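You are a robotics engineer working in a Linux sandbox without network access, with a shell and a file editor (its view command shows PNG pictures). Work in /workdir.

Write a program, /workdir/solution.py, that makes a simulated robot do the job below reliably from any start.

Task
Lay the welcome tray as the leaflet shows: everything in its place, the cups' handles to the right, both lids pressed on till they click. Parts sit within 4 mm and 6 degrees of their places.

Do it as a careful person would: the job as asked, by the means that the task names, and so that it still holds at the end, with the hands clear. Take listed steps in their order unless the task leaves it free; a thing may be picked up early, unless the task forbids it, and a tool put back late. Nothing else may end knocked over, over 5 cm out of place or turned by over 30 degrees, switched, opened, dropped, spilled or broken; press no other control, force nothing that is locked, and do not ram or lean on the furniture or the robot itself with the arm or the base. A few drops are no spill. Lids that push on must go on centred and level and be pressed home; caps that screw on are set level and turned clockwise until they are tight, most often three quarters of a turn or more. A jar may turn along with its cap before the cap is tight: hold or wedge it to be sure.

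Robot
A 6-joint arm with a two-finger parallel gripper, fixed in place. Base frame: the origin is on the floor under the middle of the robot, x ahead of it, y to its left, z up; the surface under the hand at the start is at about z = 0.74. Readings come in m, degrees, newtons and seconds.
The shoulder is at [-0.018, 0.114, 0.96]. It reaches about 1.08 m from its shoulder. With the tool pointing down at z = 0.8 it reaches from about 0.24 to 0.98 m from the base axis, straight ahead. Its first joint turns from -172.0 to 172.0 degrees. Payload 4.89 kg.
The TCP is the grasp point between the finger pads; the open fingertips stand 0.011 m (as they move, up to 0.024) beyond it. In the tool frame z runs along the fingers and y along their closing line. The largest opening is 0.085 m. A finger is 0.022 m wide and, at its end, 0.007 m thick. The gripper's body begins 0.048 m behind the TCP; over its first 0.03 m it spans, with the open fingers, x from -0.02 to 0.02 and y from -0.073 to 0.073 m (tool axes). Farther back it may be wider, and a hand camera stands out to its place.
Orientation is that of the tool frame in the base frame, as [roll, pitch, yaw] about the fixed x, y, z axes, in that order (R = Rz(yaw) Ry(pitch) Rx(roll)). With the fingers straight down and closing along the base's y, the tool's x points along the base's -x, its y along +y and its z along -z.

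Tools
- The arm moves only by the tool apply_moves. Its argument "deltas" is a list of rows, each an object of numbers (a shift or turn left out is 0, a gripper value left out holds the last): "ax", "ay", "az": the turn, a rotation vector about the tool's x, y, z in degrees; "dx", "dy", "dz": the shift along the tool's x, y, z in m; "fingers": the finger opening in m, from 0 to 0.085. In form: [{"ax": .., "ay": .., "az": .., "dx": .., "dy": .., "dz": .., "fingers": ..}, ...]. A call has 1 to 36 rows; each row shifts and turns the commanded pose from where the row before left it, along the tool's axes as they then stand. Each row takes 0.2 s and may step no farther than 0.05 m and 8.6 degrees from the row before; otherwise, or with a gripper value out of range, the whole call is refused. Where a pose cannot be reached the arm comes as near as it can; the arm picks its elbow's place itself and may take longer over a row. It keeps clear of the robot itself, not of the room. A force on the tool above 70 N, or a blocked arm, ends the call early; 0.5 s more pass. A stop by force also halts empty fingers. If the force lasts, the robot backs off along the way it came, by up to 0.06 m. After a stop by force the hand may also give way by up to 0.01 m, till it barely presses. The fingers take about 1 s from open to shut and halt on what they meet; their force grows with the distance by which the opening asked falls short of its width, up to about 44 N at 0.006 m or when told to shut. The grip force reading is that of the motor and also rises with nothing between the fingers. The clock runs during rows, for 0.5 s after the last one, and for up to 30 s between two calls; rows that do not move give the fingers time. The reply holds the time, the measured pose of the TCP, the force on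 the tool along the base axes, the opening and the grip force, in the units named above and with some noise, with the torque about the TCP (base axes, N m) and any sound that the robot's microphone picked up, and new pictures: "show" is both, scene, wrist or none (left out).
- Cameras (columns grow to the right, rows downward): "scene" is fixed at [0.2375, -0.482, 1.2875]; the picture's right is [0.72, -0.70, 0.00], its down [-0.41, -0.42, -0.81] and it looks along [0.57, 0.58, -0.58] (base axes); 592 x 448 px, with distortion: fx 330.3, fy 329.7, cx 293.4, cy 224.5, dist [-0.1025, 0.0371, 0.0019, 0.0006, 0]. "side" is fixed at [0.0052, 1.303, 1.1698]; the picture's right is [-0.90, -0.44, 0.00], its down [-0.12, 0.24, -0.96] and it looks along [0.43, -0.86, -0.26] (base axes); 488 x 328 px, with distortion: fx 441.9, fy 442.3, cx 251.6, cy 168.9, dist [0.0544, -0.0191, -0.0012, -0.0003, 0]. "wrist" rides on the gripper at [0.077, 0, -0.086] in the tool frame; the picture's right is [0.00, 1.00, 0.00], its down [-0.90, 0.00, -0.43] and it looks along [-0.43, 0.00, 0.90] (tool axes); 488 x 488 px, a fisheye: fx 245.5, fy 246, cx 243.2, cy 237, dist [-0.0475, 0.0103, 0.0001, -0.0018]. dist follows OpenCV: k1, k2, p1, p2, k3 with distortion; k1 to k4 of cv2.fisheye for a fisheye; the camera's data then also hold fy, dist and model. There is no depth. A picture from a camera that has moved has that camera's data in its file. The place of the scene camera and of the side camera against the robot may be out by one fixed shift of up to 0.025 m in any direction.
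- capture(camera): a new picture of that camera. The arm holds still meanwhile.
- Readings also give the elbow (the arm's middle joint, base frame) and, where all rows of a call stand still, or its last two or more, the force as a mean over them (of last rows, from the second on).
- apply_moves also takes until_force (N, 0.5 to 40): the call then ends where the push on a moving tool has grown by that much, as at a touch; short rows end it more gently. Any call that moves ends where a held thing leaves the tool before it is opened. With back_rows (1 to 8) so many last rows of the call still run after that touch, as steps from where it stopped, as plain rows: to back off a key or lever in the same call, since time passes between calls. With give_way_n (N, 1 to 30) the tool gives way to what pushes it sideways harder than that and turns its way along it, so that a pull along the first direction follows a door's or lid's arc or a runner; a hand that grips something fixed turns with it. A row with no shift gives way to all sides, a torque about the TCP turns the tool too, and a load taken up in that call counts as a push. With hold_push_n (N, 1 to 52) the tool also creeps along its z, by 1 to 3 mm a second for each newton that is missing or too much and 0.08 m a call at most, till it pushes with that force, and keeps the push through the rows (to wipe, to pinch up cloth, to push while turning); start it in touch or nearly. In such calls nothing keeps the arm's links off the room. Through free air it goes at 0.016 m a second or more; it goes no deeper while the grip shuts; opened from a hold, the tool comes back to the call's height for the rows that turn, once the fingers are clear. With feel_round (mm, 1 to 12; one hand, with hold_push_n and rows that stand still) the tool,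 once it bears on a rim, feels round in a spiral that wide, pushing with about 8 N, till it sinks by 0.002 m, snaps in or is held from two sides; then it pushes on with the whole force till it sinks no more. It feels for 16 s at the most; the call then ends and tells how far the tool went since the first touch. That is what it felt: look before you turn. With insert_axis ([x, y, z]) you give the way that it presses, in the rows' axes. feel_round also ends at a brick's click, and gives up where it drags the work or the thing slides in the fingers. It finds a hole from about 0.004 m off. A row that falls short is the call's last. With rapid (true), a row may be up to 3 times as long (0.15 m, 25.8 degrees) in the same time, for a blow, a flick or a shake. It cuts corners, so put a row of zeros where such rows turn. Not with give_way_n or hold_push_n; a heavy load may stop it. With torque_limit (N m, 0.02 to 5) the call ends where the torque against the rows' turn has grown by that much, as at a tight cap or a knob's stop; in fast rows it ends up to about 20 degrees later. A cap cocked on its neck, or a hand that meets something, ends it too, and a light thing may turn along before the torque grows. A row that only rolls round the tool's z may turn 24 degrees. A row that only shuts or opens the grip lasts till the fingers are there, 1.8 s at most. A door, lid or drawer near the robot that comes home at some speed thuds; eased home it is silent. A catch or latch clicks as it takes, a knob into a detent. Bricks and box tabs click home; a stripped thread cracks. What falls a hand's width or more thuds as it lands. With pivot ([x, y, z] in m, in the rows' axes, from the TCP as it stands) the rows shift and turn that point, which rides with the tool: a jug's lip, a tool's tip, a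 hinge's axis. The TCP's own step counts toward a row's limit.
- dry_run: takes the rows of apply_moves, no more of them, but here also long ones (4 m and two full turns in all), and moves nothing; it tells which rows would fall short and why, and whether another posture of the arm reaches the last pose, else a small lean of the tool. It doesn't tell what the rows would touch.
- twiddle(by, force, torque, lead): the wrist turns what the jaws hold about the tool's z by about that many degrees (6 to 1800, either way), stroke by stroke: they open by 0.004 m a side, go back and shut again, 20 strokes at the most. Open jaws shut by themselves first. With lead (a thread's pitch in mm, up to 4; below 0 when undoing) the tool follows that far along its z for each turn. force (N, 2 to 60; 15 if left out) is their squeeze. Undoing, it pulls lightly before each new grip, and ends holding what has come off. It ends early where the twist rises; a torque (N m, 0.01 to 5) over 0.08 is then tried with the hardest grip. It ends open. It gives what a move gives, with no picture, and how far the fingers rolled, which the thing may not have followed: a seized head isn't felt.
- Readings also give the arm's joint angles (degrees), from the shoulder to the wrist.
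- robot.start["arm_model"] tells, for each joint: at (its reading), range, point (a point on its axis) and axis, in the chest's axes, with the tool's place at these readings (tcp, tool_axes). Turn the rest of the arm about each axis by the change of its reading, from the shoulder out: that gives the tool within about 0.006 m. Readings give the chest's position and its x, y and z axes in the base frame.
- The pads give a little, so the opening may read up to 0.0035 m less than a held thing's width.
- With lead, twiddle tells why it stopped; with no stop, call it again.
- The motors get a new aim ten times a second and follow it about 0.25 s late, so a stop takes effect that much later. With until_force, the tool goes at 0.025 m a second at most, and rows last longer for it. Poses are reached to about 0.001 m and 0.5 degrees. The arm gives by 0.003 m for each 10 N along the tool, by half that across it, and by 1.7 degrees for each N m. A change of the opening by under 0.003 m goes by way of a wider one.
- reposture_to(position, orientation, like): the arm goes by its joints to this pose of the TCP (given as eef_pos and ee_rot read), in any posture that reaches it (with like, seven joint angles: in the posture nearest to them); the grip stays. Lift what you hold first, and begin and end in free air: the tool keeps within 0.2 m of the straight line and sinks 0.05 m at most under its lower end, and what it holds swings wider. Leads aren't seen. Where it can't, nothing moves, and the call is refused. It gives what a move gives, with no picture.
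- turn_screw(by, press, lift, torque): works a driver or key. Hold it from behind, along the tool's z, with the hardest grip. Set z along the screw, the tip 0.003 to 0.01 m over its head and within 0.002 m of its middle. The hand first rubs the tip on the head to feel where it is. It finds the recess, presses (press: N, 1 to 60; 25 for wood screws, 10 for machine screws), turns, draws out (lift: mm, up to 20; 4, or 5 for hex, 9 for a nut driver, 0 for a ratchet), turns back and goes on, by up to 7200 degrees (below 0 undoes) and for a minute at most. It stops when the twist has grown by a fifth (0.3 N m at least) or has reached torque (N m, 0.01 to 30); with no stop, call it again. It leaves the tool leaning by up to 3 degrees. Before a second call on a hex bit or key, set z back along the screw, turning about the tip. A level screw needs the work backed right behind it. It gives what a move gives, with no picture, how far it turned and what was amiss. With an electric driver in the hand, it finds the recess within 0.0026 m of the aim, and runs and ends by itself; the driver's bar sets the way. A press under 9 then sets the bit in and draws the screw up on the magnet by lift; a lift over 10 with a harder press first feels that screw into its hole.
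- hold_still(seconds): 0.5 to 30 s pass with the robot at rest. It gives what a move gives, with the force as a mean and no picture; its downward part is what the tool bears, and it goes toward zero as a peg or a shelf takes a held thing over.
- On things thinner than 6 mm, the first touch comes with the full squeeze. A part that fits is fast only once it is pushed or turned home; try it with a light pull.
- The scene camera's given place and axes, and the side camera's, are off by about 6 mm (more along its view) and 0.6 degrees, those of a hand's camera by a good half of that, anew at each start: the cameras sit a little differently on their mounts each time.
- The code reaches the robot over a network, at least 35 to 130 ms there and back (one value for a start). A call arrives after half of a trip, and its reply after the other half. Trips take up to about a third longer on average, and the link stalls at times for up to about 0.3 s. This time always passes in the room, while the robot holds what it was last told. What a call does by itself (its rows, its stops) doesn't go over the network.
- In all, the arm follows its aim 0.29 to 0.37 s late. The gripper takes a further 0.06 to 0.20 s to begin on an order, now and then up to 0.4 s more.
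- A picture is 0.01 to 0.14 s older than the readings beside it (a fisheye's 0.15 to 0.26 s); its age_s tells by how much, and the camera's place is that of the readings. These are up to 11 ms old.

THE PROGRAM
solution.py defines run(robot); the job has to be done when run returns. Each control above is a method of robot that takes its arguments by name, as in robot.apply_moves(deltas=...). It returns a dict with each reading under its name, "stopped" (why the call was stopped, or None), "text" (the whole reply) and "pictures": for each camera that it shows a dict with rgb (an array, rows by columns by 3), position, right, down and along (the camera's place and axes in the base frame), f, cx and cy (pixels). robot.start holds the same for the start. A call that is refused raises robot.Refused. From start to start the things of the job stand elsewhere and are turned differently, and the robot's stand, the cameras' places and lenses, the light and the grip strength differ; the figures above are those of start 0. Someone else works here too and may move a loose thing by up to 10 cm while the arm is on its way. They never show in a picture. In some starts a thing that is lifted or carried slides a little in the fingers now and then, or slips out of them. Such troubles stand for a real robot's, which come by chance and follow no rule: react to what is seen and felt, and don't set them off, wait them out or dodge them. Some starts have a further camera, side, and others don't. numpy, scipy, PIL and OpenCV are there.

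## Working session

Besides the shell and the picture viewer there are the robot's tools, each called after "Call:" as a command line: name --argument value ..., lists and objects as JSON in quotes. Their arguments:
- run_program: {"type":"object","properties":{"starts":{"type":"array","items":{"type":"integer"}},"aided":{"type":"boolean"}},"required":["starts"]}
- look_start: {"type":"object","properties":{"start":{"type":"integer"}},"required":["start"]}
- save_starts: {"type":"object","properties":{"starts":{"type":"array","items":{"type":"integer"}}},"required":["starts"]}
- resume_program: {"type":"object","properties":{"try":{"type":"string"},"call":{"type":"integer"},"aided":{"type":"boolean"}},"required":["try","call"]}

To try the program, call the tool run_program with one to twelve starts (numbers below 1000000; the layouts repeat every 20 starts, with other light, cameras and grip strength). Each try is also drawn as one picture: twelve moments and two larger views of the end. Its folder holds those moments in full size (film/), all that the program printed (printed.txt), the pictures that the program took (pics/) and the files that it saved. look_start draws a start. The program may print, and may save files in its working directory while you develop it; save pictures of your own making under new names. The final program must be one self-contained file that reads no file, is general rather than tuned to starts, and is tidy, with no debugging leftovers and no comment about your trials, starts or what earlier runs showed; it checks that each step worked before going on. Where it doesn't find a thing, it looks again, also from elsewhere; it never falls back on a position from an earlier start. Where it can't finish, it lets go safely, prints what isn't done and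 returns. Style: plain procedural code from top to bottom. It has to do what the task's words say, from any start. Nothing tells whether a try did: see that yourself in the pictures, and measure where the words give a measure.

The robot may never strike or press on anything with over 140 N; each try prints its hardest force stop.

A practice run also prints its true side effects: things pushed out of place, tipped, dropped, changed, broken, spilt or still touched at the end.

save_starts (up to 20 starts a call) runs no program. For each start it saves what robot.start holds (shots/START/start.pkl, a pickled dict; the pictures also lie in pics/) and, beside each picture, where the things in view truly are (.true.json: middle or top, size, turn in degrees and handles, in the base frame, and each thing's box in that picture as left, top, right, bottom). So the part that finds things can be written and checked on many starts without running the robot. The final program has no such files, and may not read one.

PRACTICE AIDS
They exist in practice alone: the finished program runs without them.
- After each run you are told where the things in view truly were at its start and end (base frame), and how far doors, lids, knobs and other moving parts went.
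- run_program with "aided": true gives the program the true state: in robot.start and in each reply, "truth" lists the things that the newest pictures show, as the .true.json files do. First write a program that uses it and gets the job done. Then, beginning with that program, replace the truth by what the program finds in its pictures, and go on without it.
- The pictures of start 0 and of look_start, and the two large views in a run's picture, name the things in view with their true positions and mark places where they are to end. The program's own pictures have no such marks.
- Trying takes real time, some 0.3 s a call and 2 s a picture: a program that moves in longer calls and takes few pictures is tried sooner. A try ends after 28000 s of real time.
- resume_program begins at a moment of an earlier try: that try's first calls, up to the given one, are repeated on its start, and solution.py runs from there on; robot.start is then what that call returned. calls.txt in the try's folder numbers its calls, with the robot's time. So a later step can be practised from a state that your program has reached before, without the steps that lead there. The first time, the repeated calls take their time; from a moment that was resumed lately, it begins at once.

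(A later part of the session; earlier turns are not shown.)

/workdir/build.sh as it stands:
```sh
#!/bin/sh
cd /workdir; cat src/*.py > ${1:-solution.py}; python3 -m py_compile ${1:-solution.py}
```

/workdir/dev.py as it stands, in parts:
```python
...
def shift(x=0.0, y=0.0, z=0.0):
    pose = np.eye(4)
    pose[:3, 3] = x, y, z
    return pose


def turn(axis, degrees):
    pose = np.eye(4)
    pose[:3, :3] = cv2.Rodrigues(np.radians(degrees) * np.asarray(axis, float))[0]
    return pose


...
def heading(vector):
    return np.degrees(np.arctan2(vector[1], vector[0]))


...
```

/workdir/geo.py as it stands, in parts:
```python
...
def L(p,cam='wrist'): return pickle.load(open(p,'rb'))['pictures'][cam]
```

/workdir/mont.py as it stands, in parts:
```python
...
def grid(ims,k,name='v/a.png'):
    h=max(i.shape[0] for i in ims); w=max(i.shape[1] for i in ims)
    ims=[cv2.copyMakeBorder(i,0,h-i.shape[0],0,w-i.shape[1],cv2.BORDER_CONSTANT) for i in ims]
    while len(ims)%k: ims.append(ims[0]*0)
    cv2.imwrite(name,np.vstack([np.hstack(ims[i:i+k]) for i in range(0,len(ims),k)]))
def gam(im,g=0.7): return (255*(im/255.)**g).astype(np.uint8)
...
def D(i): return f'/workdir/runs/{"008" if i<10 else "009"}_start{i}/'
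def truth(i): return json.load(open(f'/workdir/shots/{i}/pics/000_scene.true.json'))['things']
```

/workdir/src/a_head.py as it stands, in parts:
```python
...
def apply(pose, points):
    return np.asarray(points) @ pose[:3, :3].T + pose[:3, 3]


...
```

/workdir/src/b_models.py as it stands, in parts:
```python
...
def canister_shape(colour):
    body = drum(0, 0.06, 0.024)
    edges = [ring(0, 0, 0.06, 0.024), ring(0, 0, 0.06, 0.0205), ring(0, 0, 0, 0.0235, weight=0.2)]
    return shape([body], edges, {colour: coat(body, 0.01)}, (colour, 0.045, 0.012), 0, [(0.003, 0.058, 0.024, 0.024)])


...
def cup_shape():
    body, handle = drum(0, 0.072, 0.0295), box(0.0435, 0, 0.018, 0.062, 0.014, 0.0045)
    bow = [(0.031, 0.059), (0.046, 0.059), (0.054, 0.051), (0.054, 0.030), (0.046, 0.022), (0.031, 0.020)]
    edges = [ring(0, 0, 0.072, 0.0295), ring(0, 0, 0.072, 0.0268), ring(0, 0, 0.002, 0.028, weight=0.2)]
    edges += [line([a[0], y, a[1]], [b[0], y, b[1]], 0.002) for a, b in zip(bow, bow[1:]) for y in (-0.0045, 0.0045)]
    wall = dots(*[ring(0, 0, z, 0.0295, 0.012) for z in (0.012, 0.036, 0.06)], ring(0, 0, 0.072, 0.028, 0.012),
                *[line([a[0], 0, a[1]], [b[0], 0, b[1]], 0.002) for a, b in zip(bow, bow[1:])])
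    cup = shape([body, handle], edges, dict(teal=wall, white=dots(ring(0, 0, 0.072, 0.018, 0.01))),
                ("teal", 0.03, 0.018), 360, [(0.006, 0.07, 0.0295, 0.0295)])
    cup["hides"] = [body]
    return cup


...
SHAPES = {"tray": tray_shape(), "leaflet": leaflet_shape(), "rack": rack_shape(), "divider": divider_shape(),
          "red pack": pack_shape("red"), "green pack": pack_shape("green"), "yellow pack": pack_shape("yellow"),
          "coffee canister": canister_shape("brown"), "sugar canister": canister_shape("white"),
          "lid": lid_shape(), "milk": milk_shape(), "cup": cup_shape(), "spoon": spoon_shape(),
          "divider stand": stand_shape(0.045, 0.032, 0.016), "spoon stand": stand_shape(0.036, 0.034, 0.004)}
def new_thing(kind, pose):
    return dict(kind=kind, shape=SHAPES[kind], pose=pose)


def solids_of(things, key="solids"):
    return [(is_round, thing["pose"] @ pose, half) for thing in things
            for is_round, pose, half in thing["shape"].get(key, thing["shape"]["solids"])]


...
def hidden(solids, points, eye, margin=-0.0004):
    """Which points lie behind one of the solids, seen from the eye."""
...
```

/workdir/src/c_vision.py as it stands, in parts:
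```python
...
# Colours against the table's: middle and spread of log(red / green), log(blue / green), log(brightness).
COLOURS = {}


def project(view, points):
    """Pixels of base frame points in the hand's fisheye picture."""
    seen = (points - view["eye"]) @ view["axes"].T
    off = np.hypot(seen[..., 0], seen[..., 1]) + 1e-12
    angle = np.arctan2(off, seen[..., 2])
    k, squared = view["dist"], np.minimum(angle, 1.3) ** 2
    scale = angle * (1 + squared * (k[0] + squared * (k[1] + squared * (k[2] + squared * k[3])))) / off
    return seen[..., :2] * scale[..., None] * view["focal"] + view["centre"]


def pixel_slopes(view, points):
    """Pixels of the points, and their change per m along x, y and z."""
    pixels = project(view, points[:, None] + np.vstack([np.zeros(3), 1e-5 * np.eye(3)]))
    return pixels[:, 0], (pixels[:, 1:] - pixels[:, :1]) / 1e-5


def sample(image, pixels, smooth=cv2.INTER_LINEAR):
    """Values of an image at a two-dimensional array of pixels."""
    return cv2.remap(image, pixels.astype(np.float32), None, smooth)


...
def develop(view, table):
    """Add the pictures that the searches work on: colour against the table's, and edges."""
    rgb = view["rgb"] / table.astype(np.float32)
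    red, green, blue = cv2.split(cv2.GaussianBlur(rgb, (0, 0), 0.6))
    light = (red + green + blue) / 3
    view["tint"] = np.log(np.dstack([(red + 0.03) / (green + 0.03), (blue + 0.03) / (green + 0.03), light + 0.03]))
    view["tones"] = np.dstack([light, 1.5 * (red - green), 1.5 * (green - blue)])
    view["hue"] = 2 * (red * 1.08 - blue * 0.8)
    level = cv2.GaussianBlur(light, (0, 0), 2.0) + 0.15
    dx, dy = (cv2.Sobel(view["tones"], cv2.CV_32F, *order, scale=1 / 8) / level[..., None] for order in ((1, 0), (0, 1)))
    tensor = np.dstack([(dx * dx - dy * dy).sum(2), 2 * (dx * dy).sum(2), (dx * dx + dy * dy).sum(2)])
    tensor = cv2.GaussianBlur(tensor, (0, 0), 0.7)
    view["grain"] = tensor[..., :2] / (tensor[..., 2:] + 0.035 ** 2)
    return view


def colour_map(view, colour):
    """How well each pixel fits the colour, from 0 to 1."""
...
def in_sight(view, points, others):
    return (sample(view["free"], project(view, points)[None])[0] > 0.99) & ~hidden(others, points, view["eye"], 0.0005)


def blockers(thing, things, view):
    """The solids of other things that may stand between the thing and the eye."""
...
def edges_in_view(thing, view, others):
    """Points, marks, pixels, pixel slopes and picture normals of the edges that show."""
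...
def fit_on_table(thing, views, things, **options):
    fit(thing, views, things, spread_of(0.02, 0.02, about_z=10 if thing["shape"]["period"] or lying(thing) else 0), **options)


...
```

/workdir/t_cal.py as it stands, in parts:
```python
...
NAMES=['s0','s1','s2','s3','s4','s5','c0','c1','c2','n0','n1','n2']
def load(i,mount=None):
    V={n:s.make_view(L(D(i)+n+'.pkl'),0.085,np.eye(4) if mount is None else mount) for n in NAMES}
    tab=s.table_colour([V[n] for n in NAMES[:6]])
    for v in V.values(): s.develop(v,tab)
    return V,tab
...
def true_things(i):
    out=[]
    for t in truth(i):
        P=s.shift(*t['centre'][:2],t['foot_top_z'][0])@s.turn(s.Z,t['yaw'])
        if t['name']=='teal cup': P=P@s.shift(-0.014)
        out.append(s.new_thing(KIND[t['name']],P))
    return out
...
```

```bash
cd /workdir && ./build.sh dev.py && python3 t_cal.py && cat collect.py && python3 -c "
import json
from mont import *
for t in truth(0): print(t)
"
```

```text
0 [162.76562  150.17285  119.822266] [-2.9  1.2  2.3] [-0.13  0.14  0.13] tray [-0.   0.6] [0.23, 0.23, 0.29, 0.28] 0.5
1 [162.6377  155.17432 121.     ] [  4.    0.5 -11.1] [-0.3  -0.14 -0.21] tray [0.8 1.9] [0.21, 0.29, 0.33, 0.29] 0.5
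2 [181.91406 166.10254 134.0625 ] [-5.4  2.2  0.1] [-0.47  0.26 -0.04] tray [ 0.1 -1.1] [0.21, 0.28, 0.3, 0.26] 0.5
3 [174.14258 164.33984 136.0625 ] [ 0.5 -1.5  2.6] [-0.51 -0.17 -0.11] tray [-1.5  1.2] [0.23, 0.24, 0.3, 0.25] 0.4
4 [182.9336  174.84375 141.32812] [1.  1.  3.2] [-0.47  0.44  0.23] tray [0.8 0. ] [0.19, 0.27, 0.28, 0.28] 0.4
5 [178.25977 171.86328 143.78125] [-1.6  1.6  0.8] [ 0.25 -0.02 -0.31] tray [ 1.3 -0.7] [0.23, 0.24, 0.26, 0.27] 0.4
6 [134.9375 127.4375 101.4082] [-2.  -0.2 -9.7] [-0.1   0.37  0.07] tray [-0.3 -1.4] [0.23, 0.34, 0.32, 0.35] 0.3
7 [140.92383 127.54297 100.96094] [-1.8 -0.3 -2.8] [0.44 0.56 0.1 ] tray [-0.5 -0.9] [0.2, 0.27, 0.28, 0.32] 0.4
8 [171.     152.1875 122.3125] [-0.9 -1.6  2.3] [-0.02  0.04 -0.4 ] tray [ 0.8 -1.7] [0.21, 0.24, 0.28, 0.28] 0.4
9 [216.87158 199.50342 165.57959] [-0.   1.9 -2. ] [-0.4   0.37  0.12] tray [-1.6  1.1] [0.19, 0.27, 0.24, 0.24] 0.5
10 [138.65625 132.4375  107.16797] [-2.5  2.6  1.9] [-0.19  0.41  0.21] tray [-0.  -1.1] [0.28, 0.26, 0.31, 0.27] 0.5
11 [153.53125 144.8125  118.58887] [ 1.3 -2.3 -9.5] [-0.21  0.22  0.01] tray [-1.2 -0.7] [0.21, 0.24, 0.24, 0.26] 0.5
12 [148.2207 135.0625 107.    ] [1.5 4.1 0.2] [ 0.15  0.35 -0.  ] tray [1.9 0.4] [0.21, 0.23, 0.32, 0.22] 0.4
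13 [165.8291  148.56445 118.00391] [-2.  -2.1 -1.1] [-0.14  0.22  0.3 ] tray [-0.9  0.9] [0.23, 0.31, 0.27, 0.26] 0.5
14 [143.28125 138.00977 114.70996] [ 3.4  0.1 -3.6] [-0.12 -0.34 -0.38] tray [0.8 1. ] [0.28, 0.35, 0.33, 0.33] 0.4
15 [152.52734  137.90625  109.884766] [  0.8  -2.8 -10.5] [ 0.32  0.28 -0.  ] tray [-0.8  1.3] [0.26, 0.4, 0.37, 0.28] 0.5
16 [132.      128.      105.15625] [-1.3  0.  -3.3] [-0.11  0.38  0.1 ] tray [-0.7  0.1] [0.26, 0.32, 0.31, 0.32] 0.4
17 [151.99316  140.73633  110.350586] [ 1.9  3.8 -1.6] [ 0.48  0.21 -0.01] tray [ 1.9 -0.3] [0.24, 0.25, 0.3, 0.28] 0.4
18 [192.125  175.5039 144.    ] [-0.  -1.5  7.6] [-0.39  0.09 -0.04] tray [-0.3 -2.5] [0.18, 0.28, 0.23, 0.25] 0.4
19 [163.     145.9834 111.    ] [ 0.1 -1.3  1.1] [-0.54 -0.16 -0.13] tray [-0.5  0.5] [0.23, 0.25, 0.26, 0.28] 0.4
TY={}
def reach(p,R):
    z=R[:,2]; w=p-0.242*z-[0.06,0,0.96]; r=np.hypot(*w[:2]); q=np.arctan2(w[1],w[0])-np.arcsin(min(1,0.1333/r))
    s=np.array([-np.sin(q),np.cos(q),0]); i=np.cross(s,z); i/=np.linalg.norm(i)
    return 0.25<np.linalg.norm(w+0.0997*i-0.1333*s)<0.805
def vant(x,y,h,yaw,tag):
    for lean in (0,-8,-16,-24,-32,-40):
        for yw in (yaw,np.degrees(np.arctan2(y,x-0.06))):
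            f=np.array([np.cos(np.radians(yw)),np.sin(np.radians(yw)),0])
            c=np.array([x,y,0.74+h])-h*np.tan(np.radians(5-lean))*f; R=down(yw,lean)
            if reach(c-R@CAM,R): return camto(c,yw,lean,tag)
def run(robot):
    init(robot)
    key=tuple(np.round(robot.start['eef_pos'][:2],2)); tx,ty=min(TY.items(),key=lambda kv:np.hypot(kv[0][0]-key[0],kv[0][1]-key[1]))[1]
    pickle.dump(robot.start,open('st.pkl','wb'))
    go(list(robot.start['eef_pos'][:2])+[1.04],0)
    for i,(x,dy) in enumerate([(0.47,0.42),(0.80,0.42),(0.80,0),(0.80,-0.36),(0.47,-0.42),(0.47,0)]): vant(x,ty+dy,0.37,0,f's{i}')
    vant(tx,ty,0.32,90,'c0'); vant(tx,ty,0.32,-90,'c1'); vant(tx-0.03,ty,0.22,0,'c2')
    vant(tx-0.08,ty-0.36,0.22,0,'n0'); vant(tx+0.12,ty-0.38,0.24,0,'n1'); go([tx-0.05,ty,1.0],0); vant(tx-0.05,ty+0.38,0.23,0,'n2')
{'name': 'walnut tray', 'centre': [0.59, 0.099, 0.753], 'size': [0.38, 0.27, 0.027], 'yaw': -87.0, 'tilt': 0, 'foot_top_z': [0.74, 0.767], 'box': [159, 193, 329, 311]}
{'name': 'tea rack', 'centre': [0.873, 0.454, 0.758], 'size': [0.158, 0.058, 0.036], 'yaw': -145.0, 'tilt': 0, 'foot_top_z': [0.74, 0.776], 'box': [230, 151, 259, 179]}
{'name': 'divider', 'centre': [0.519, 0.509, 0.771], 'size': [0.004, 0.05, 0.054], 'yaw': -90.0, 'tilt': 0, 'foot_top_z': [0.744, 0.798], 'box': [139, 179, 156, 195]}
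{'name': 'divider', 'centre': [0.519, 0.461, 0.771], 'size': [0.004, 0.05, 0.054], 'yaw': -90.0, 'tilt': 0, 'foot_top_z': [0.744, 0.798], 'box': [146, 184, 161, 201]}
{'name': 'red tea pack', 'centre': [0.514, 0.394, 0.776], 'size': [0.042, 0.042, 0.072], 'yaw': -165.0, 'tilt': 0, 'foot_top_z': [0.74, 0.812], 'box': [149, 186, 175, 216]}
{'name': 'green tea pack', 'centre': [0.63, 0.399, 0.776], 'size': [0.042, 0.042, 0.072], 'yaw': 171.0, 'tilt': 0, 'foot_top_z': [0.74, 0.812], 'box': [185, 173, 205, 201]}
{'name': 'yellow tea pack', 'centre': [0.461, 0.606, 0.776], 'size': [0.042, 0.042, 0.072], 'yaw': -176.0, 'tilt': 0, 'foot_top_z': [0.74, 0.812], 'box': [109, 170, 132, 197]}
{'name': 'brown coffee canister', 'centre': [0.686, -0.397, 0.77], 'size': [0.048, 0.048, 0.06], 'yaw': 34.0, 'tilt': 0, 'foot_top_z': [0.74, 0.8], 'box': [417, 308, 451, 347]}
{'name': 'white sugar canister', 'centre': [0.603, -0.275, 0.77], 'size': [0.048, 0.048, 0.06], 'yaw': -20.0, 'tilt': 0, 'foot_top_z': [0.74, 0.8], 'box': [344, 296, 372, 335]}
{'name': 'teal cup', 'centre': [0.644, -0.197, 0.776], 'size': [0.087, 0.059, 0.072], 'yaw': 2.0, 'tilt': 0, 'foot_top_z': [0.74, 0.812], 'box': [322, 264, 354, 308]}
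{'name': 'wood-handled spoon', 'centre': [0.482, -0.248, 0.754], 'size': [0.024, 0.114, 0.009], 'yaw': -90.0, 'tilt': 0, 'foot_top_z': [0.75, 0.759], 'box': [279, 329, 327, 371]}
{'name': 'teal cup', 'centre': [0.721, -0.292, 0.776], 'size': [0.087, 0.059, 0.072], 'yaw': -87.0, 'tilt': 0, 'foot_top_z': [0.74, 0.812], 'box': [376, 263, 418, 305]}
{'name': 'wood-handled spoon', 'centre': [0.482, -0.292, 0.754], 'size': [0.024, 0.114, 0.009], 'yaw': -90.0, 'tilt': 0, 'foot_top_z': [0.75, 0.759], 'box': [296, 343, 344, 388]}
{'name': 'milk portion', 'centre': [0.41, 0.426, 0.754], 'size': [0.037, 0.037, 0.028], 'yaw': -85.0, 'tilt': 0, 'foot_top_z': [0.74, 0.768], 'box': [120, 208, 134, 223]}
{'name': 'milk portion', 'centre': [0.398, 0.319, 0.754], 'size': [0.037, 0.037, 0.028], 'yaw': 155.0, 'tilt': 0, 'foot_top_z': [0.74, 0.768], 'box': [129, 225, 144, 241]}
{'name': 'milk portion', 'centre': [0.389, 0.595, 0.754], 'size': [0.037, 0.037, 0.028], 'yaw': 52.0, 'tilt': 0, 'foot_top_z': [0.74, 0.768], 'box': [95, 192, 108, 204]}
```

View /workdir/start0/pics/000_scene.png

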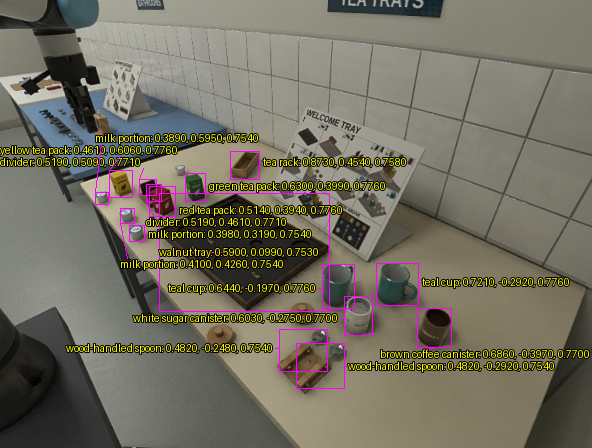

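```bash
cd /workdir && cat > t_fit.py <<'E'
from t_cal import *
M=pickle.load(open('mounts.pkl','rb'))
for i in range(20):
    V,tab=load(i,M[i]); T=true_things(i); out=[]
    for t in T:
        p0=t['pose'].copy()
        d=[(np.linalg.norm(v['eye']-p0[:3,3]),n) for n,v in V.items() if np.linalg.norm(s.project(v,p0[None,:3,3])-243)<150]
        vs=[V[n] for _,n in sorted(d)[:3]]
        if not vs: continue
        s.fit_on_table(t,vs,T)
        out.append((t['kind'],(t['pose']-p0)[:2,3]*1000))
    e=np.array([o[1] for o in out])
    print(i,'tray',e[0].round(1),'median',np.median(e[1:],0).round(1),'mad',np.median(np.abs(e[1:]-np.median(e[1:],0)),0).round(1), 'max',[(o[0],o[1].round(1)) for o in out if np.linalg.norm(o[1]-np.median(e[1:],0))>1.8])
E
python3 t_fit.py
```

```text
0 tray [-0.   0.6] median [-0.5  0.6] mad [0.1 0.2] max []
1 tray [0.8 1.9] median [0.1 1.7] mad [0.4 0.2] max []
2 tray [ 0.1 -1.1] median [ 0.1 -1. ] mad [0.2 0.3] max []
3 tray [-1.4  1.2] median [-1.7  1. ] mad [0.4 0.2] max []
4 tray [0.8 0.1] median [ 0.9 -0.4] mad [0.3 0.3] max []
5 tray [ 1.4 -0.6] median [ 1.6 -0.6] mad [0.3 0.3] max []
6 tray [-0.2 -1.4] median [ 0.2 -1.3] mad [0.3 0.2] max []
7 tray [-0.5 -1. ] median [-0.9 -0.5] mad [0.2 0.2] max []
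8 tray [ 0.9 -1.6] median [ 0.9 -1.5] mad [0.7 0.7] max [('rack', array([ 2.5, -0.5])), ('red pack', array([2.1, 1.2])), ('sugar canister', array([-1.2, -0.5])), ('milk', array([-2.5, -3.2]))]
9 tray [-1.6  1.1] median [-1.4  1.1] mad [0.2 0.2] max []
10 tray [ 0.  -1.1] median [ 0.  -1.1] mad [0.3 0.4] max []
11 tray [-1.2 -0.7] median [-1.2 -0.4] mad [0.4 0.4] max []
12 tray [1.9 0.4] median [ 2.4 -0.2] mad [0.3 0.2] max [('divider', array([0.7, 0.7]))]
13 tray [-0.8  0.9] median [-0.9  1. ] mad [0.4 0.3] max []
14 tray [0.9 1. ] median [0.7 1. ] mad [0.2 0.3] max []
15 tray [-0.8  1.3] median [-0.7  1.7] mad [0.4 0.2] max []
16 tray [-0.7  0.1] median [-0.9  0.6] mad [0.3 0.2] max []
17 tray [ 1.9 -0.3] median [ 2.  -0.7] mad [0.4 0.3] max []
18 tray [-0.3 -2.5] median [ 0.  -1.6] mad [0.3 0.2] max []
19 tray [-0.5  0.5] median [-0.3  0.5] mad [0.2 0.3] max []
```

```bash
cd /workdir && cat > t_col.py <<'E'
from t_cal import *
M=pickle.load(open('mounts.pkl','rb'))
C={}; W={}
for i in range(20):
    V,tab=load(i,M[i]); T=true_things(i)
    for t in T:
        p0=t['pose'].copy()
        d=[(np.linalg.norm(v['eye']-p0[:3,3]),n) for n,v in V.items() if np.linalg.norm(s.project(v,p0[None,:3,3])-243)<150]
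        vs=[V[n] for _,n in sorted(d)[:3]]
        if not vs: continue
        s.fit_on_table(t,vs,T)
        for v in vs:
            for c,pts in t['shape']['skin'].items():
                P=s.apply(t['pose'],pts)
                ok=s.in_sight(v,P,s.blockers(t,T,v))&~s.hidden(s.solids_of([t],'hides'),P,v['eye'])
                if ok.any(): C.setdefault((t['kind'],c),[]).append(s.sample(v['tint'],s.project(v,P[ok])[None])[0])
    W[i]=[(t['kind'],t['pose']) for t in T]
    for n in NAMES[:6]:
        v=V[n]; P=np.random.uniform([0.45,-0.4,.74],[0.75,0.4,.74],(300,3))+[0,T[0]['pose'][1,3],0]
        ok=s.in_sight(v,P,s.solids_of(T))
        if ok.any(): C.setdefault(('table',''),[]).append(s.sample(v['tint'],s.project(v,P[ok])[None])[0])
pickle.dump(W,open('fitted.pkl','wb'))
C={k:np.vstack(v) for k,v in C.items()}
pickle.dump(C,open('cols.pkl','wb'))
ims=[]
for k,a in C.items():
    print(k,len(a),*[np.percentile(a[:,j],[10,30,50,70,90]).round(2) for j in range(3)])
    row=[]
    for (p,q,rp,rq) in ((0,1,(-1.2,1.8),(-1.6,1.0)),(0,2,(-1.2,1.8),(-3,0.8))):
        H,_,_=np.histogram2d(a[:,q],a[:,p],[140,140],[rq,rp]); im=cv2.applyColorMap((255*(H/H.max())**.4).astype(np.uint8)[::-1],cv2.COLORMAP_INFERNO)
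        x0=int((0-rp[0])/(rp[1]-rp[0])*140); y0=139-int((0-rq[0])/(rq[1]-rq[0])*140); im[y0,::3]=120; im[::3,x0]=120; im[0]=255; im[:,0]=255
        row.append(im)
    im=np.hstack(row); cv2.putText(im,' '.join(k),(3,135),0,.45,(255,255,255),1); ims.append(im)
grid(ims,4)
E
python3 t_col.py
```

```text
('tray', 'mat') 8459 [-0.05 -0.04 -0.04 -0.03 -0.01] [0.07 0.1  0.12 0.13 0.15] [-1.49 -1.3  -1.16 -1.03 -0.89]
('tray', 'walnut') 4360 [0.07 0.11 0.15 0.19 0.22] [-0.14 -0.08 -0.02  0.04  0.09] [-1.45 -1.23 -1.08 -0.93 -0.7 ]
('rack', 'wood') 1585 [0.11 0.17 0.2  0.23 0.27] [-0.41 -0.32 -0.28 -0.22 -0.14] [-1.07 -0.83 -0.66 -0.51 -0.33]
('divider', 'brown') 2153 [0.14 0.17 0.19 0.21 0.24] [-0.27 -0.22 -0.17 -0.13 -0.07] [-1.33 -1.06 -0.86 -0.69 -0.54]
('red pack', 'red') 616 [0.42 0.73 0.84 0.94 1.04] [-0.09 -0.04 -0.01  0.01  0.05] [-1.11 -0.92 -0.8  -0.66 -0.48]
('green pack', 'green') 598 [-0.65 -0.55 -0.48 -0.39 -0.21] [-0.43 -0.37 -0.34 -0.28 -0.16] [-1.09 -0.9  -0.76 -0.64 -0.45]
('yellow pack', 'yellow') 556 [0.11 0.13 0.15 0.16 0.18] [-1.3  -1.19 -1.11 -0.95 -0.51] [-0.79 -0.57 -0.45 -0.31 -0.17]
('coffee canister', 'brown') 1434 [0.03 0.05 0.08 0.14 0.22] [-0.15 -0.09 -0.05 -0.03 -0.  ] [-1.58 -0.89 -0.66 -0.47 -0.28]
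('sugar canister', 'white') 1560 [-0.03 -0.02 -0.01 -0.01  0.  ] [-0.01  0.02  0.04  0.06  0.09] [-0.5  -0.31 -0.19 -0.1   0.  ]
('cup', 'teal') 5991 [-0.53 -0.38 -0.28 -0.18 -0.08] [0.   0.03 0.07 0.1  0.14] [-0.92 -0.71 -0.6  -0.49 -0.29]
('cup', 'white') 956 [-0.13 -0.09 -0.08 -0.06 -0.04] [0.02 0.06 0.08 0.09 0.11] [-1.08 -0.78 -0.59 -0.46 -0.31]
('spoon', 'wood') 2283 [0.13 0.15 0.16 0.18 0.19] [-0.23 -0.21 -0.19 -0.17 -0.15] [-0.48 -0.39 -0.33 -0.28 -0.18]
('spoon', 'steel') 1662 [-0.07 -0.05 -0.05 -0.04 -0.03] [0.06 0.08 0.09 0.1  0.18] [-0.51 -0.42 -0.37 -0.29  0.25]
('milk', 'blue') 3678 [-0.39 -0.29 -0.23 -0.19 -0.13] [0.29 0.37 0.43 0.49 0.57] [-0.53 -0.37 -0.29 -0.21 -0.1 ]
('milk', 'white') 1332 [-0.1  -0.04 -0.02 -0.01  0.01] [-0.    0.04  0.07  0.13  0.24] [-0.54 -0.33 -0.23 -0.13 -0.02]
('table', '') 7941 [-0.01 -0.   -0.    0.    0.02] [-0.03 -0.    0.01  0.01  0.03] [-0.39 -0.11 -0.    0.08  0.18]
```

View /workdir/v/a.png

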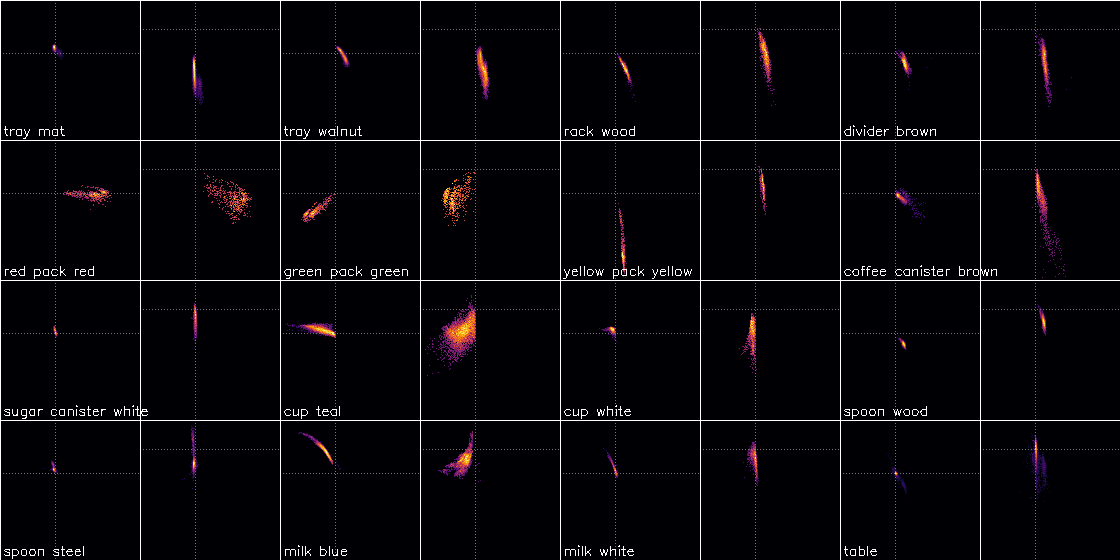

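```bash
cd /workdir && python3 -c "
from mont import *
grid([gam(L(D(6)+f's{k}.pkl')['rgb'][:,:,::-1]) for k in (1,2,3,0,5,4)],3)
grid([cv2.resize(gam(L(D(i)+f'{k}.pkl')['rgb'][:400,:,::-1]),None,fx=1.5,fy=1.5,interpolation=cv2.INTER_CUBIC) for i in (6,15) for k in ('n0','n2')],2,'v/b.png')
"
```

```text
(no output)
```

View /workdir/v/a.png

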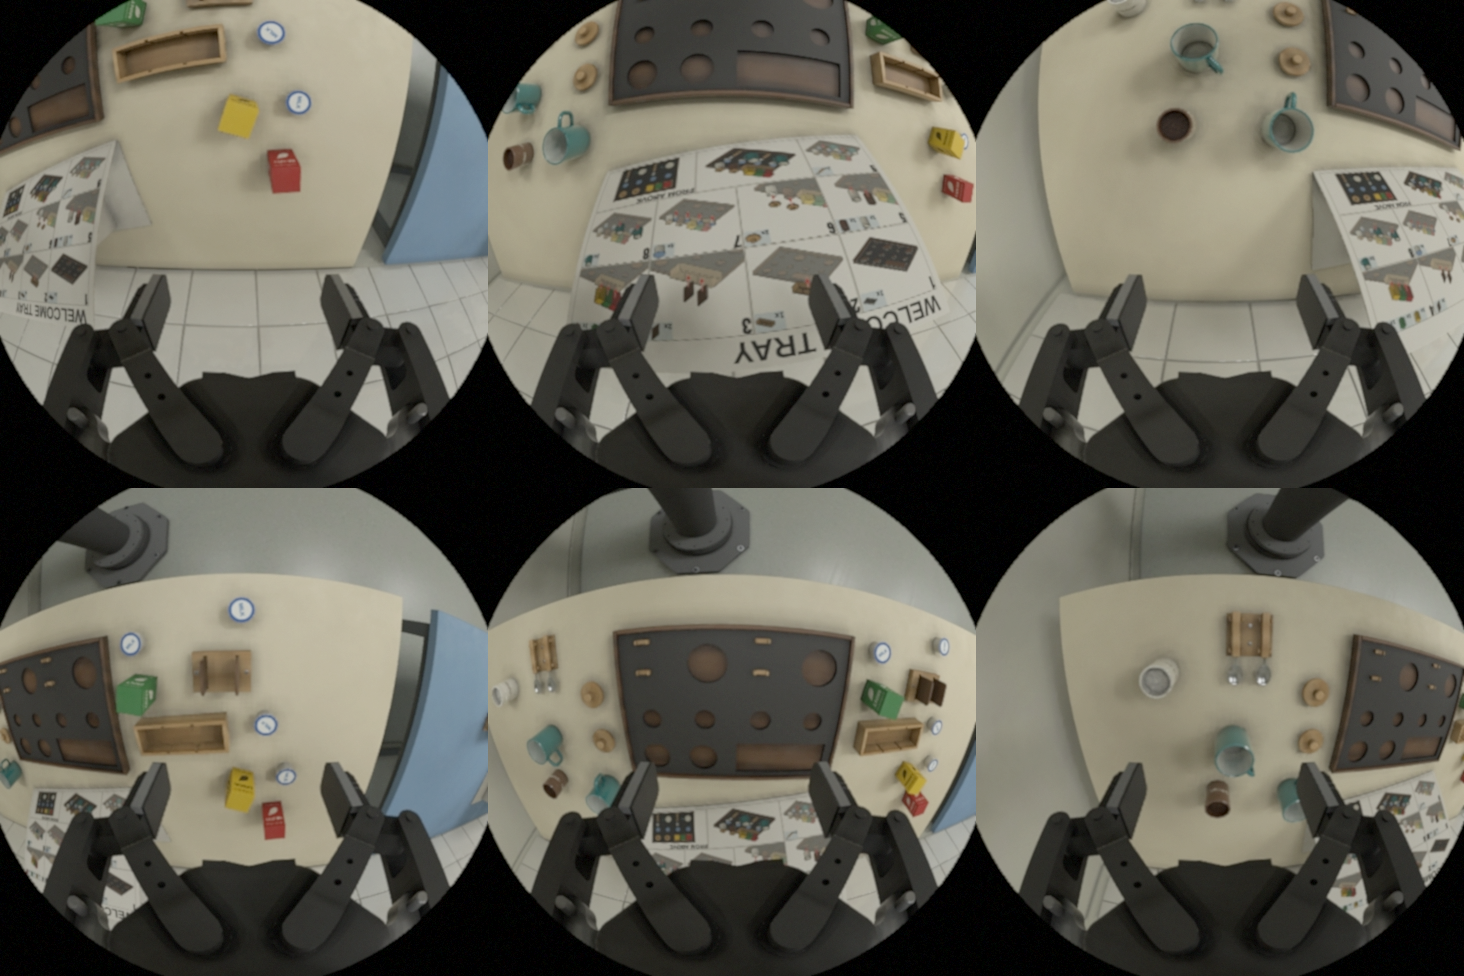

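View /workdir/v/b.png

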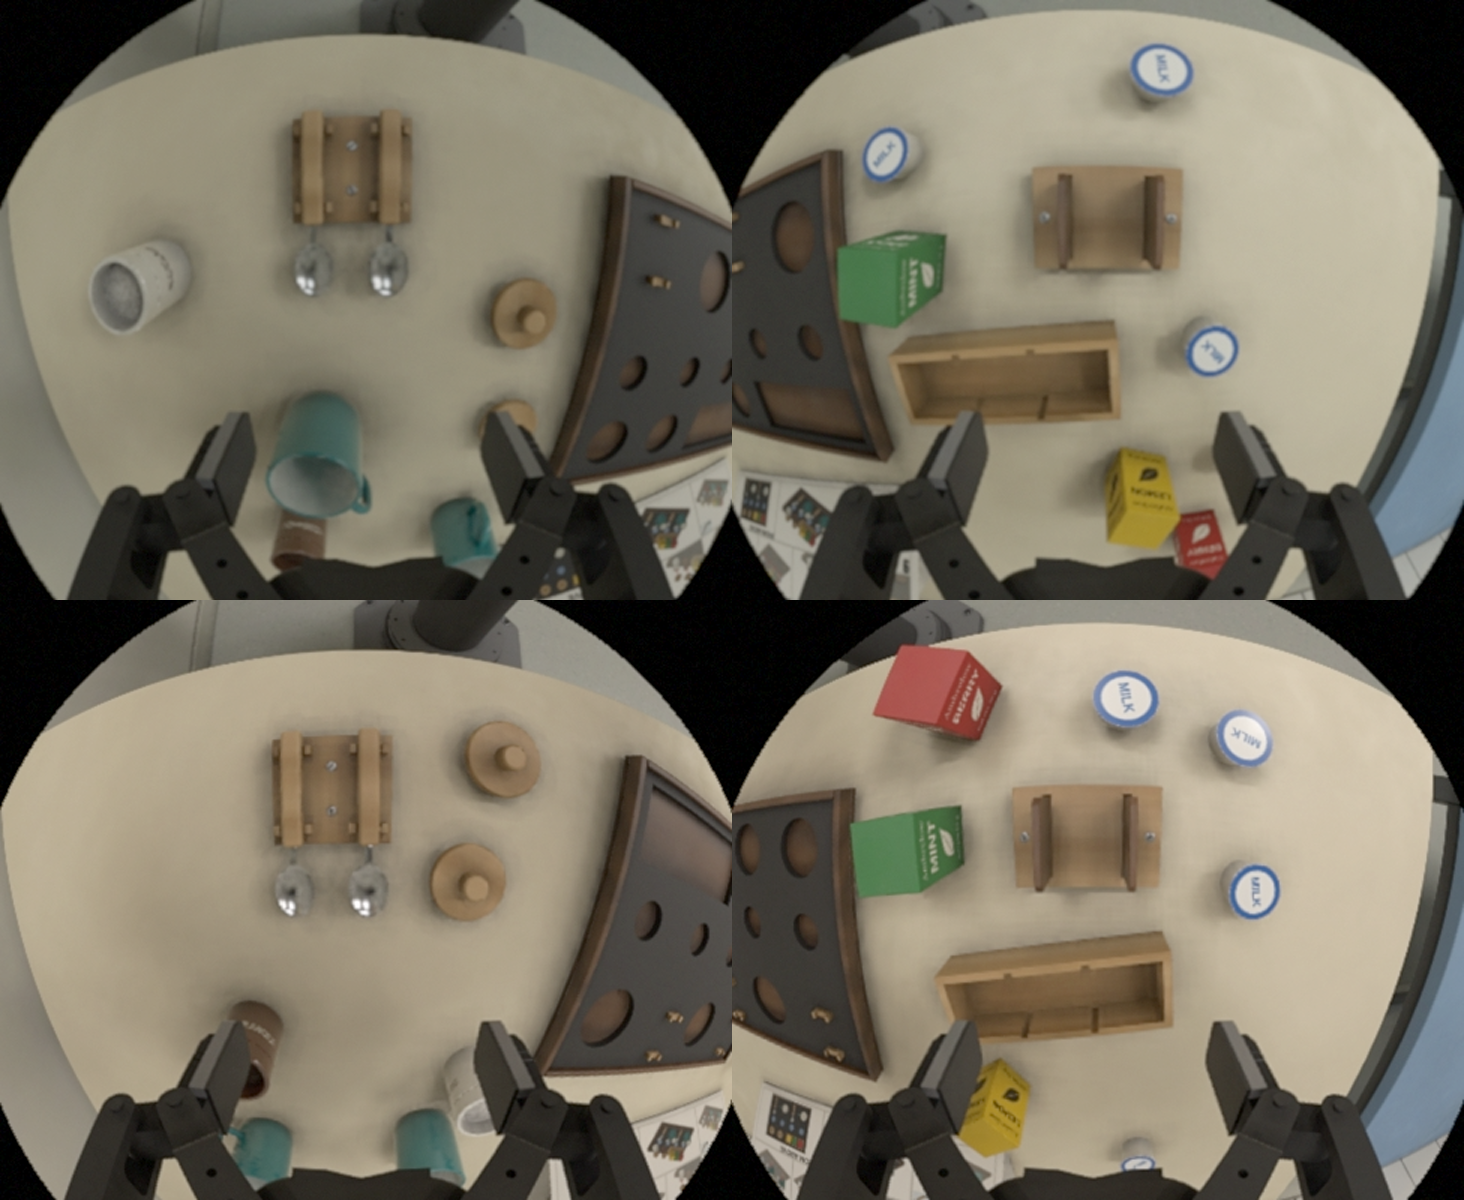

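```bash
cd /workdir
python3 - <<'E'
p='/workdir/src/c_vision.py'
t=open(p).read()
t=t.replace('''COLOURS = {}
''','''COLOURS = {
    "mat": [((-0.035, 0.115, -1.2), (0.04, 0.05, 0.35))],
    "walnut": [((0.15, -0.02, -1.1), (0.06, 0.09, 0.4))],
    "wood": [((0.18, -0.24, -0.5), (0.045, 0.07, 0.3))],
    "brown": [((0.19, -0.17, -1.0), (0.05, 0.08, 0.35))],
    "coffee": [((0.2, -0.14, -1.2), (0.07, 0.08, 0.45)), ((0.07, -0.05, -0.8), (0.025, 0.04, 0.35))],
    "red": [((0.85, 0.0, -0.8), (0.25, 0.08, 0.4))],
    "green": [((-0.5, -0.34, -0.75), (0.17, 0.1, 0.4))],
    "yellow": [((0.15, -1.1, -0.45), (0.06, 0.25, 0.4))],
    "white": [((-0.015, 0.06, -0.2), (0.025, 0.04, 0.25))],
    "blue": [((-0.25, 0.44, -0.3), (0.1, 0.12, 0.3))],
    "teal": [((-0.35, 0.07, -0.65), (0.14, 0.06, 0.35))],
    "glaze": [((-0.08, 0.08, -0.6), (0.04, 0.04, 0.4))],
    "steel": [((-0.045, 0.09, -0.3), (0.025, 0.04, 0.35))]}
''')
t=t.replace('''    view["grain"] = tensor[..., :2] / (tensor[..., 2:] + 0.035 ** 2)
''','''    view["grain"] = tensor[..., :2] / (tensor[..., 2:] + 0.025 ** 2)
    view["busy"] = np.minimum(1, 4 * cv2.GaussianBlur(np.linalg.norm(view["grain"], axis=2), (0, 0), 6))
''')
open(p,'w').write(t)
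p='/workdir/src/b_models.py'
t=open(p).read()
t=t.replace('canister_shape("brown")','canister_shape("coffee")').replace('dict(teal=wall, white=','dict(teal=wall, glaze=')
open(p,'w').write(t)
E
cat > src/d_find.py <<'E'
# ---------------------------------------------------------------- finding things

def best_views(views, point, count):
    """The views that show the point largest."""
    shown = [view for view in views if sample(view["free"], project(view, point[None, None]))[0, 0] > 0.99]
    return sorted(shown, key=lambda view: np.linalg.norm(view["eye"] - point))[:count]


def likeness(thing, views, things, shifts=np.zeros((1, 3))):
    """How well the views show the thing's edges and colours, from 0 to 1, for each shift of it."""
    edge_sum, edge_count, skin_sum, skin_count = 0.0, 5.0, {}, {}
    for view in views:
        others = blockers(thing, things, view)
        edges, pixels, slopes, normals = edges_in_view(thing, view, others)
        if len(edges):
            grain = sample(view["grain"], pixels + np.tensordot(shifts, slopes, (1, 1)))
            doubled = np.c_[normals[:, 0] ** 2 - normals[:, 1] ** 2, 2 * normals[:, 0] * normals[:, 1]]
            edge_sum, edge_count = edge_sum + (grain * doubled).sum(2) @ edges[:, 6], edge_count + edges[:, 6].sum()
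        for colour, points in thing["shape"]["skin"].items():
            points = apply(thing["pose"], points)
            points = points[in_sight(view, points, others) & ~hidden(solids_of([thing], "hides"), points, view["eye"])]
            if len(points):
                pixels, slopes = pixel_slopes(view, points)
                fits = sample(colour_map(view, colour), pixels + np.tensordot(shifts, slopes, (1, 1)))
                skin_sum[colour] = skin_sum.get(colour, 0) + fits.sum(1)
                skin_count[colour] = skin_count.get(colour, 0.5) + len(points)
    skins = [skin_sum[colour] / skin_count[colour] for colour in skin_sum] or [np.zeros(len(shifts))]
    return np.sqrt(np.maximum(edge_sum / edge_count + 0.05, 0) / 1.05 * np.prod(skins, axis=0) ** (1 / len(skins)))


def likely_spots(colour, height, size, views, middle, span, count):
    """Where, at that height, the colour and edges come together."""
    steps = np.arange(-span, span, 0.004)
    spots = np.stack(np.meshgrid(middle[0] + steps, middle[1] + steps, [height]), -1)[:, :, 0]
    total, weight = 0.0, 0.5
    for view in views:
        pixels = project(view, spots)
        seen = sample(view["free"], pixels) * (0.4 / np.linalg.norm(spots - view["eye"], axis=2)) ** 4
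        total, weight = total + seen * sample(colour_map(view, colour) * view["busy"], pixels), weight + seen
    likely = cv2.GaussianBlur(total / weight, (0, 0), size / 0.004)
    peaks = (likely == cv2.dilate(likely, np.ones((5, 5)))) & (likely > 0.04)
    return spots[peaks][np.argsort(-likely[peaks])[:count]]


def sweep(kind, rest, spot, views, things):
    """The thing, resting in that way, turned and shifted to where it best explains the views round the spot."""
    shape = SHAPES[kind]
    size = np.linalg.norm(shape["edges"][:, :2], axis=1).max()
    mark = apply(rest, shape.get("mark at", np.zeros(3))) * [1, 1, 0]
    step, span = max(0.002, size / 40), max(0.016, 0.4 * size)
    shifts = np.stack(np.meshgrid(*[np.arange(-span, span + step / 2, step)] * 2, [0]), -1).reshape(-1, 3)
    period = shape["period"] if rest[2, 2] > 0.8 else 360
    best = -1, None
    for yaw in np.arange(0, max(period, 1), np.clip(np.degrees(0.005 / size), 4, 12)):
        thing = new_thing(kind, shift(*spot[:2]) @ turn(Z, yaw) @ shift(*-mark) @ rest)
        scores = likeness(thing, views, things, shifts)
        if scores.max() > best[0]:
            best = scores.max(), shift(*shifts[scores.argmax()]) @ thing["pose"]
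    return new_thing(kind, best[1])


def candidates(kind, rest, views, things, middle, span, count):
    """Things of that kind which the views may show, each with its likeness."""
    colour, height, size = SHAPES[kind]["mark"]
    found = []
    for spot in likely_spots(colour, apply(rest, height * Z)[2], size, views, middle, span, count):
        near = best_views(views, spot, 3)
        thing = sweep(kind, rest, spot, near, things)
        fit_on_table(thing, near, things)
        thing["likeness"] = likeness(thing, near, things)[0]
        found.append(thing)
    return sorted(found, key=lambda thing: -thing["likeness"])


E
./build.sh dev.py && cat > t_det.py <<'E'
from t_cal import *
import sys
M=pickle.load(open('mounts.pkl','rb')); W=pickle.load(open('fitted.pkl','rb'))
kinds=sys.argv[2].split(',') if len(sys.argv)>2 else list(s.SHAPES)
for i in eval(sys.argv[1]):
    V,tab=load(i,M[i]); vs=[V[n] for n in NAMES[:6]]; tr=W[i][0][1]
    for k in kinds:
        t0=time.time(); z=s.TABLE+{'divider':.004,'spoon':.01}.get(k,0)
        c=s.candidates(k,s.shift(z=z),vs,[],tr[:3,3],0.65,3 if k=='tray' else 10)
        def tag(t):
            d=[(np.linalg.norm((P-t['pose'])[:2,3]),P) for kk,P in W[i] if kk==k]
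            if not d: return '(%.2f %.2f)'%tuple(t['pose'][:2,3])
            d,P=min(d,key=lambda a:a[0]); per=t['shape']['period']; a=s.heading(t['pose'][:,0])-s.heading(P[:,0])
            return '*' if d<0.003 and (not per or abs((a+per/2)%per-per/2)<5) else '~' if d<0.02 else ''
        print(i,k,' '.join('%.2f%s'%(t['likeness'],tag(t)) for t in c[:7]),'%.1fs'%(time.time()-t0))
E
python3 t_det.py "[0,6,15]"
```

```text
0 tray 0.83* 0.27 0.25 22.9s
0 leaflet 0.57(0.80 -0.10) 0.49(0.30 -0.43) 0.48(0.35 0.35) 0.46(0.35 -0.22) 0.42(0.35 0.06) 0.41(0.48 -0.07) 0.40(0.68 0.13) 28.0s
0 rack 0.74* 0.35 0.30 0.29 0.26 0.18 0.17 32.9s
0 divider 0.64* 0.59* 0.50 0.46 0.45 0.43 0.42 1.9s
0 red pack 0.82* 0.26 0.23 0.22 0.22 0.22 0.16 1.7s
0 green pack 0.86* 0.17 0.16 0.14 0.13 0.12 0.11 1.4s
0 yellow pack 0.70* 0.20 0.19 0.17 0.14 0.13 0.13 1.1s
0 coffee canister 0.81* 0.44 0.43 0.40 0.38 0.37 0.28 0.7s
0 sugar canister 0.82* 0.40 0.37 0.36 0.36 0.35 0.32 0.7s
0 lid 0.75(0.54 -0.18) 0.73(0.39 -0.11) 0.48(0.47 -0.28) 0.37(0.52 0.50) 0.36(0.85 0.41) 0.35(0.83 0.41) 0.34(0.84 0.44) 0.5s
0 milk 0.77* 0.76* 0.74 0.71* 0.25 0.25 0.24 0.7s
0 cup 0.77* 0.67* 0.48 0.43 0.42 0.40 0.39 9.6s
0 spoon 0.29 0.29 0.28 0.28 0.27 0.26 0.26 10.5s
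0 divider stand 0.60(0.85 0.43) 0.53(0.47 -0.26) 0.49(0.52 0.49) 0.28(0.55 -0.16) 0.26(0.39 -0.09) 0.25(0.68 0.22) 0.25(0.49 0.25) 7.0s
0 spoon stand 0.66(0.46 -0.27) 0.55(0.84 0.43) 0.50(0.52 0.49) 0.31(0.55 -0.20) 0.27(0.40 -0.12) 0.25(0.49 0.24) 0.22(0.70 -0.41) 5.0s
6 tray 0.80* 0.29 0.16 22.5s
6 leaflet 0.55(0.83 0.02) 0.50(0.34 0.09) 0.47(0.35 0.38) 0.44(0.33 -0.39) 0.41(0.35 -0.19) 0.40(0.35 -0.19) 0.37(0.47 0.03) 24.0s
6 rack 0.74* 0.34 0.31 0.25 0.23 0.20 0.18 36.0s
6 divider 0.66* 0.58 0.50 0.47 0.47 0.45 0.44 2.2s
6 red pack 0.74* 0.24 0.23 0.22 0.20 0.20 0.18 2.3s
6 green pack 0.77* 0.15 0.13 0.13 0.13 0.13 0.12 2.0s
6 yellow pack 0.80* 0.18 0.17 0.16 0.15 0.15 0.15 2.1s
6 coffee canister 0.76* 0.47 0.41 0.39 0.37 0.34 0.30 0.8s
6 sugar canister 0.71~ 0.39 0.37 0.36 0.35 0.32 0.31 0.7s
6 lid 0.73(0.55 -0.10) 0.70(0.64 -0.10) 0.48(0.46 -0.23) 0.42(0.53 0.54) 0.39(0.63 0.49) 0.27(0.75 -0.28) 0.27(0.51 0.11) 0.7s
6 milk 0.95 0.76* 0.73* 0.71* 0.23 0.19 0.18 0.7s
6 cup 0.74* 0.72* 0.46 0.45 0.41 0.40 0.37 19.0s
6 spoon 0.34 0.27 0.27 0.26 0.23 0.23 0.18 13.8s
6 divider stand 0.60(0.52 0.53) 0.59(0.63 0.49) 0.56(0.47 -0.22) 0.32(0.57 -0.09) 0.30(0.62 -0.09) 0.26(0.68 0.20) 0.23(0.49 0.30) 6.2s
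6 spoon stand 0.67(0.46 -0.22) 0.60(0.52 0.54) 0.52(0.63 0.50) 0.35(0.56 -0.09) 0.34(0.63 -0.09) 0.22(0.68 0.20) 0.20(0.49 0.30) 4.1s
15 tray 0.82* 0.29 0.25 26.1s
15 leaflet 0.50(0.34 0.10) 0.44(0.34 -0.17) 0.43(0.34 -0.19) 0.43(0.51 0.34) 0.41(0.70 0.26) 0.40(0.50 0.34) 0.37(0.69 0.16) 44.8s
15 rack 0.77* 0.32 0.29 0.28 0.26 0.20 0.20 52.3s
15 divider 0.66* 0.57 0.50 0.47 0.47 0.46 0.41 1.5s
15 red pack 0.80* 0.32 0.31 0.29 0.27 0.21 0.20 1.4s
15 green pack 0.82* 0.17 0.16 0.15 0.12 0.12 0.11 1.9s
15 yellow pack 0.86* 0.20 0.17 0.17 0.15 0.15 0.14 1.4s
15 coffee canister 0.79* 0.46 0.40 0.38 0.37 0.37 0.37 0.7s
15 sugar canister 0.79* 0.38 0.37 0.33 0.32 0.31 0.28 0.6s
15 lid 0.74(0.52 -0.13) 0.73(0.43 -0.11) 0.50(0.47 -0.22) 0.38(0.64 0.53) 0.38(0.53 0.54) 0.27(0.65 0.18) 0.21(0.62 0.01) 0.5s
15 milk 0.76* 0.73* 0.73* 0.35 0.26 0.25 0.23 0.6s
15 cup 0.75* 0.72* 0.44 0.44 0.42 0.41 0.39 15.0s
15 spoon 0.69* 0.68* 0.38 0.38 0.26 0.25 0.25 9.1s
15 divider stand 0.55(0.47 -0.21) 0.55(0.63 0.49) 0.50(0.52 0.54) 0.34(0.49 -0.15) 0.33(0.45 -0.14) 0.22(0.47 0.10) 0.19(0.65 -0.31) 5.9s
15 spoon stand 0.68(0.46 -0.22) 0.56(0.52 0.55) 0.49(0.63 0.50) 0.29(0.53 -0.15) 0.27(0.45 -0.13) 0.20(0.47 0.12) 0.20(0.64 -0.30) 3.6s
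```

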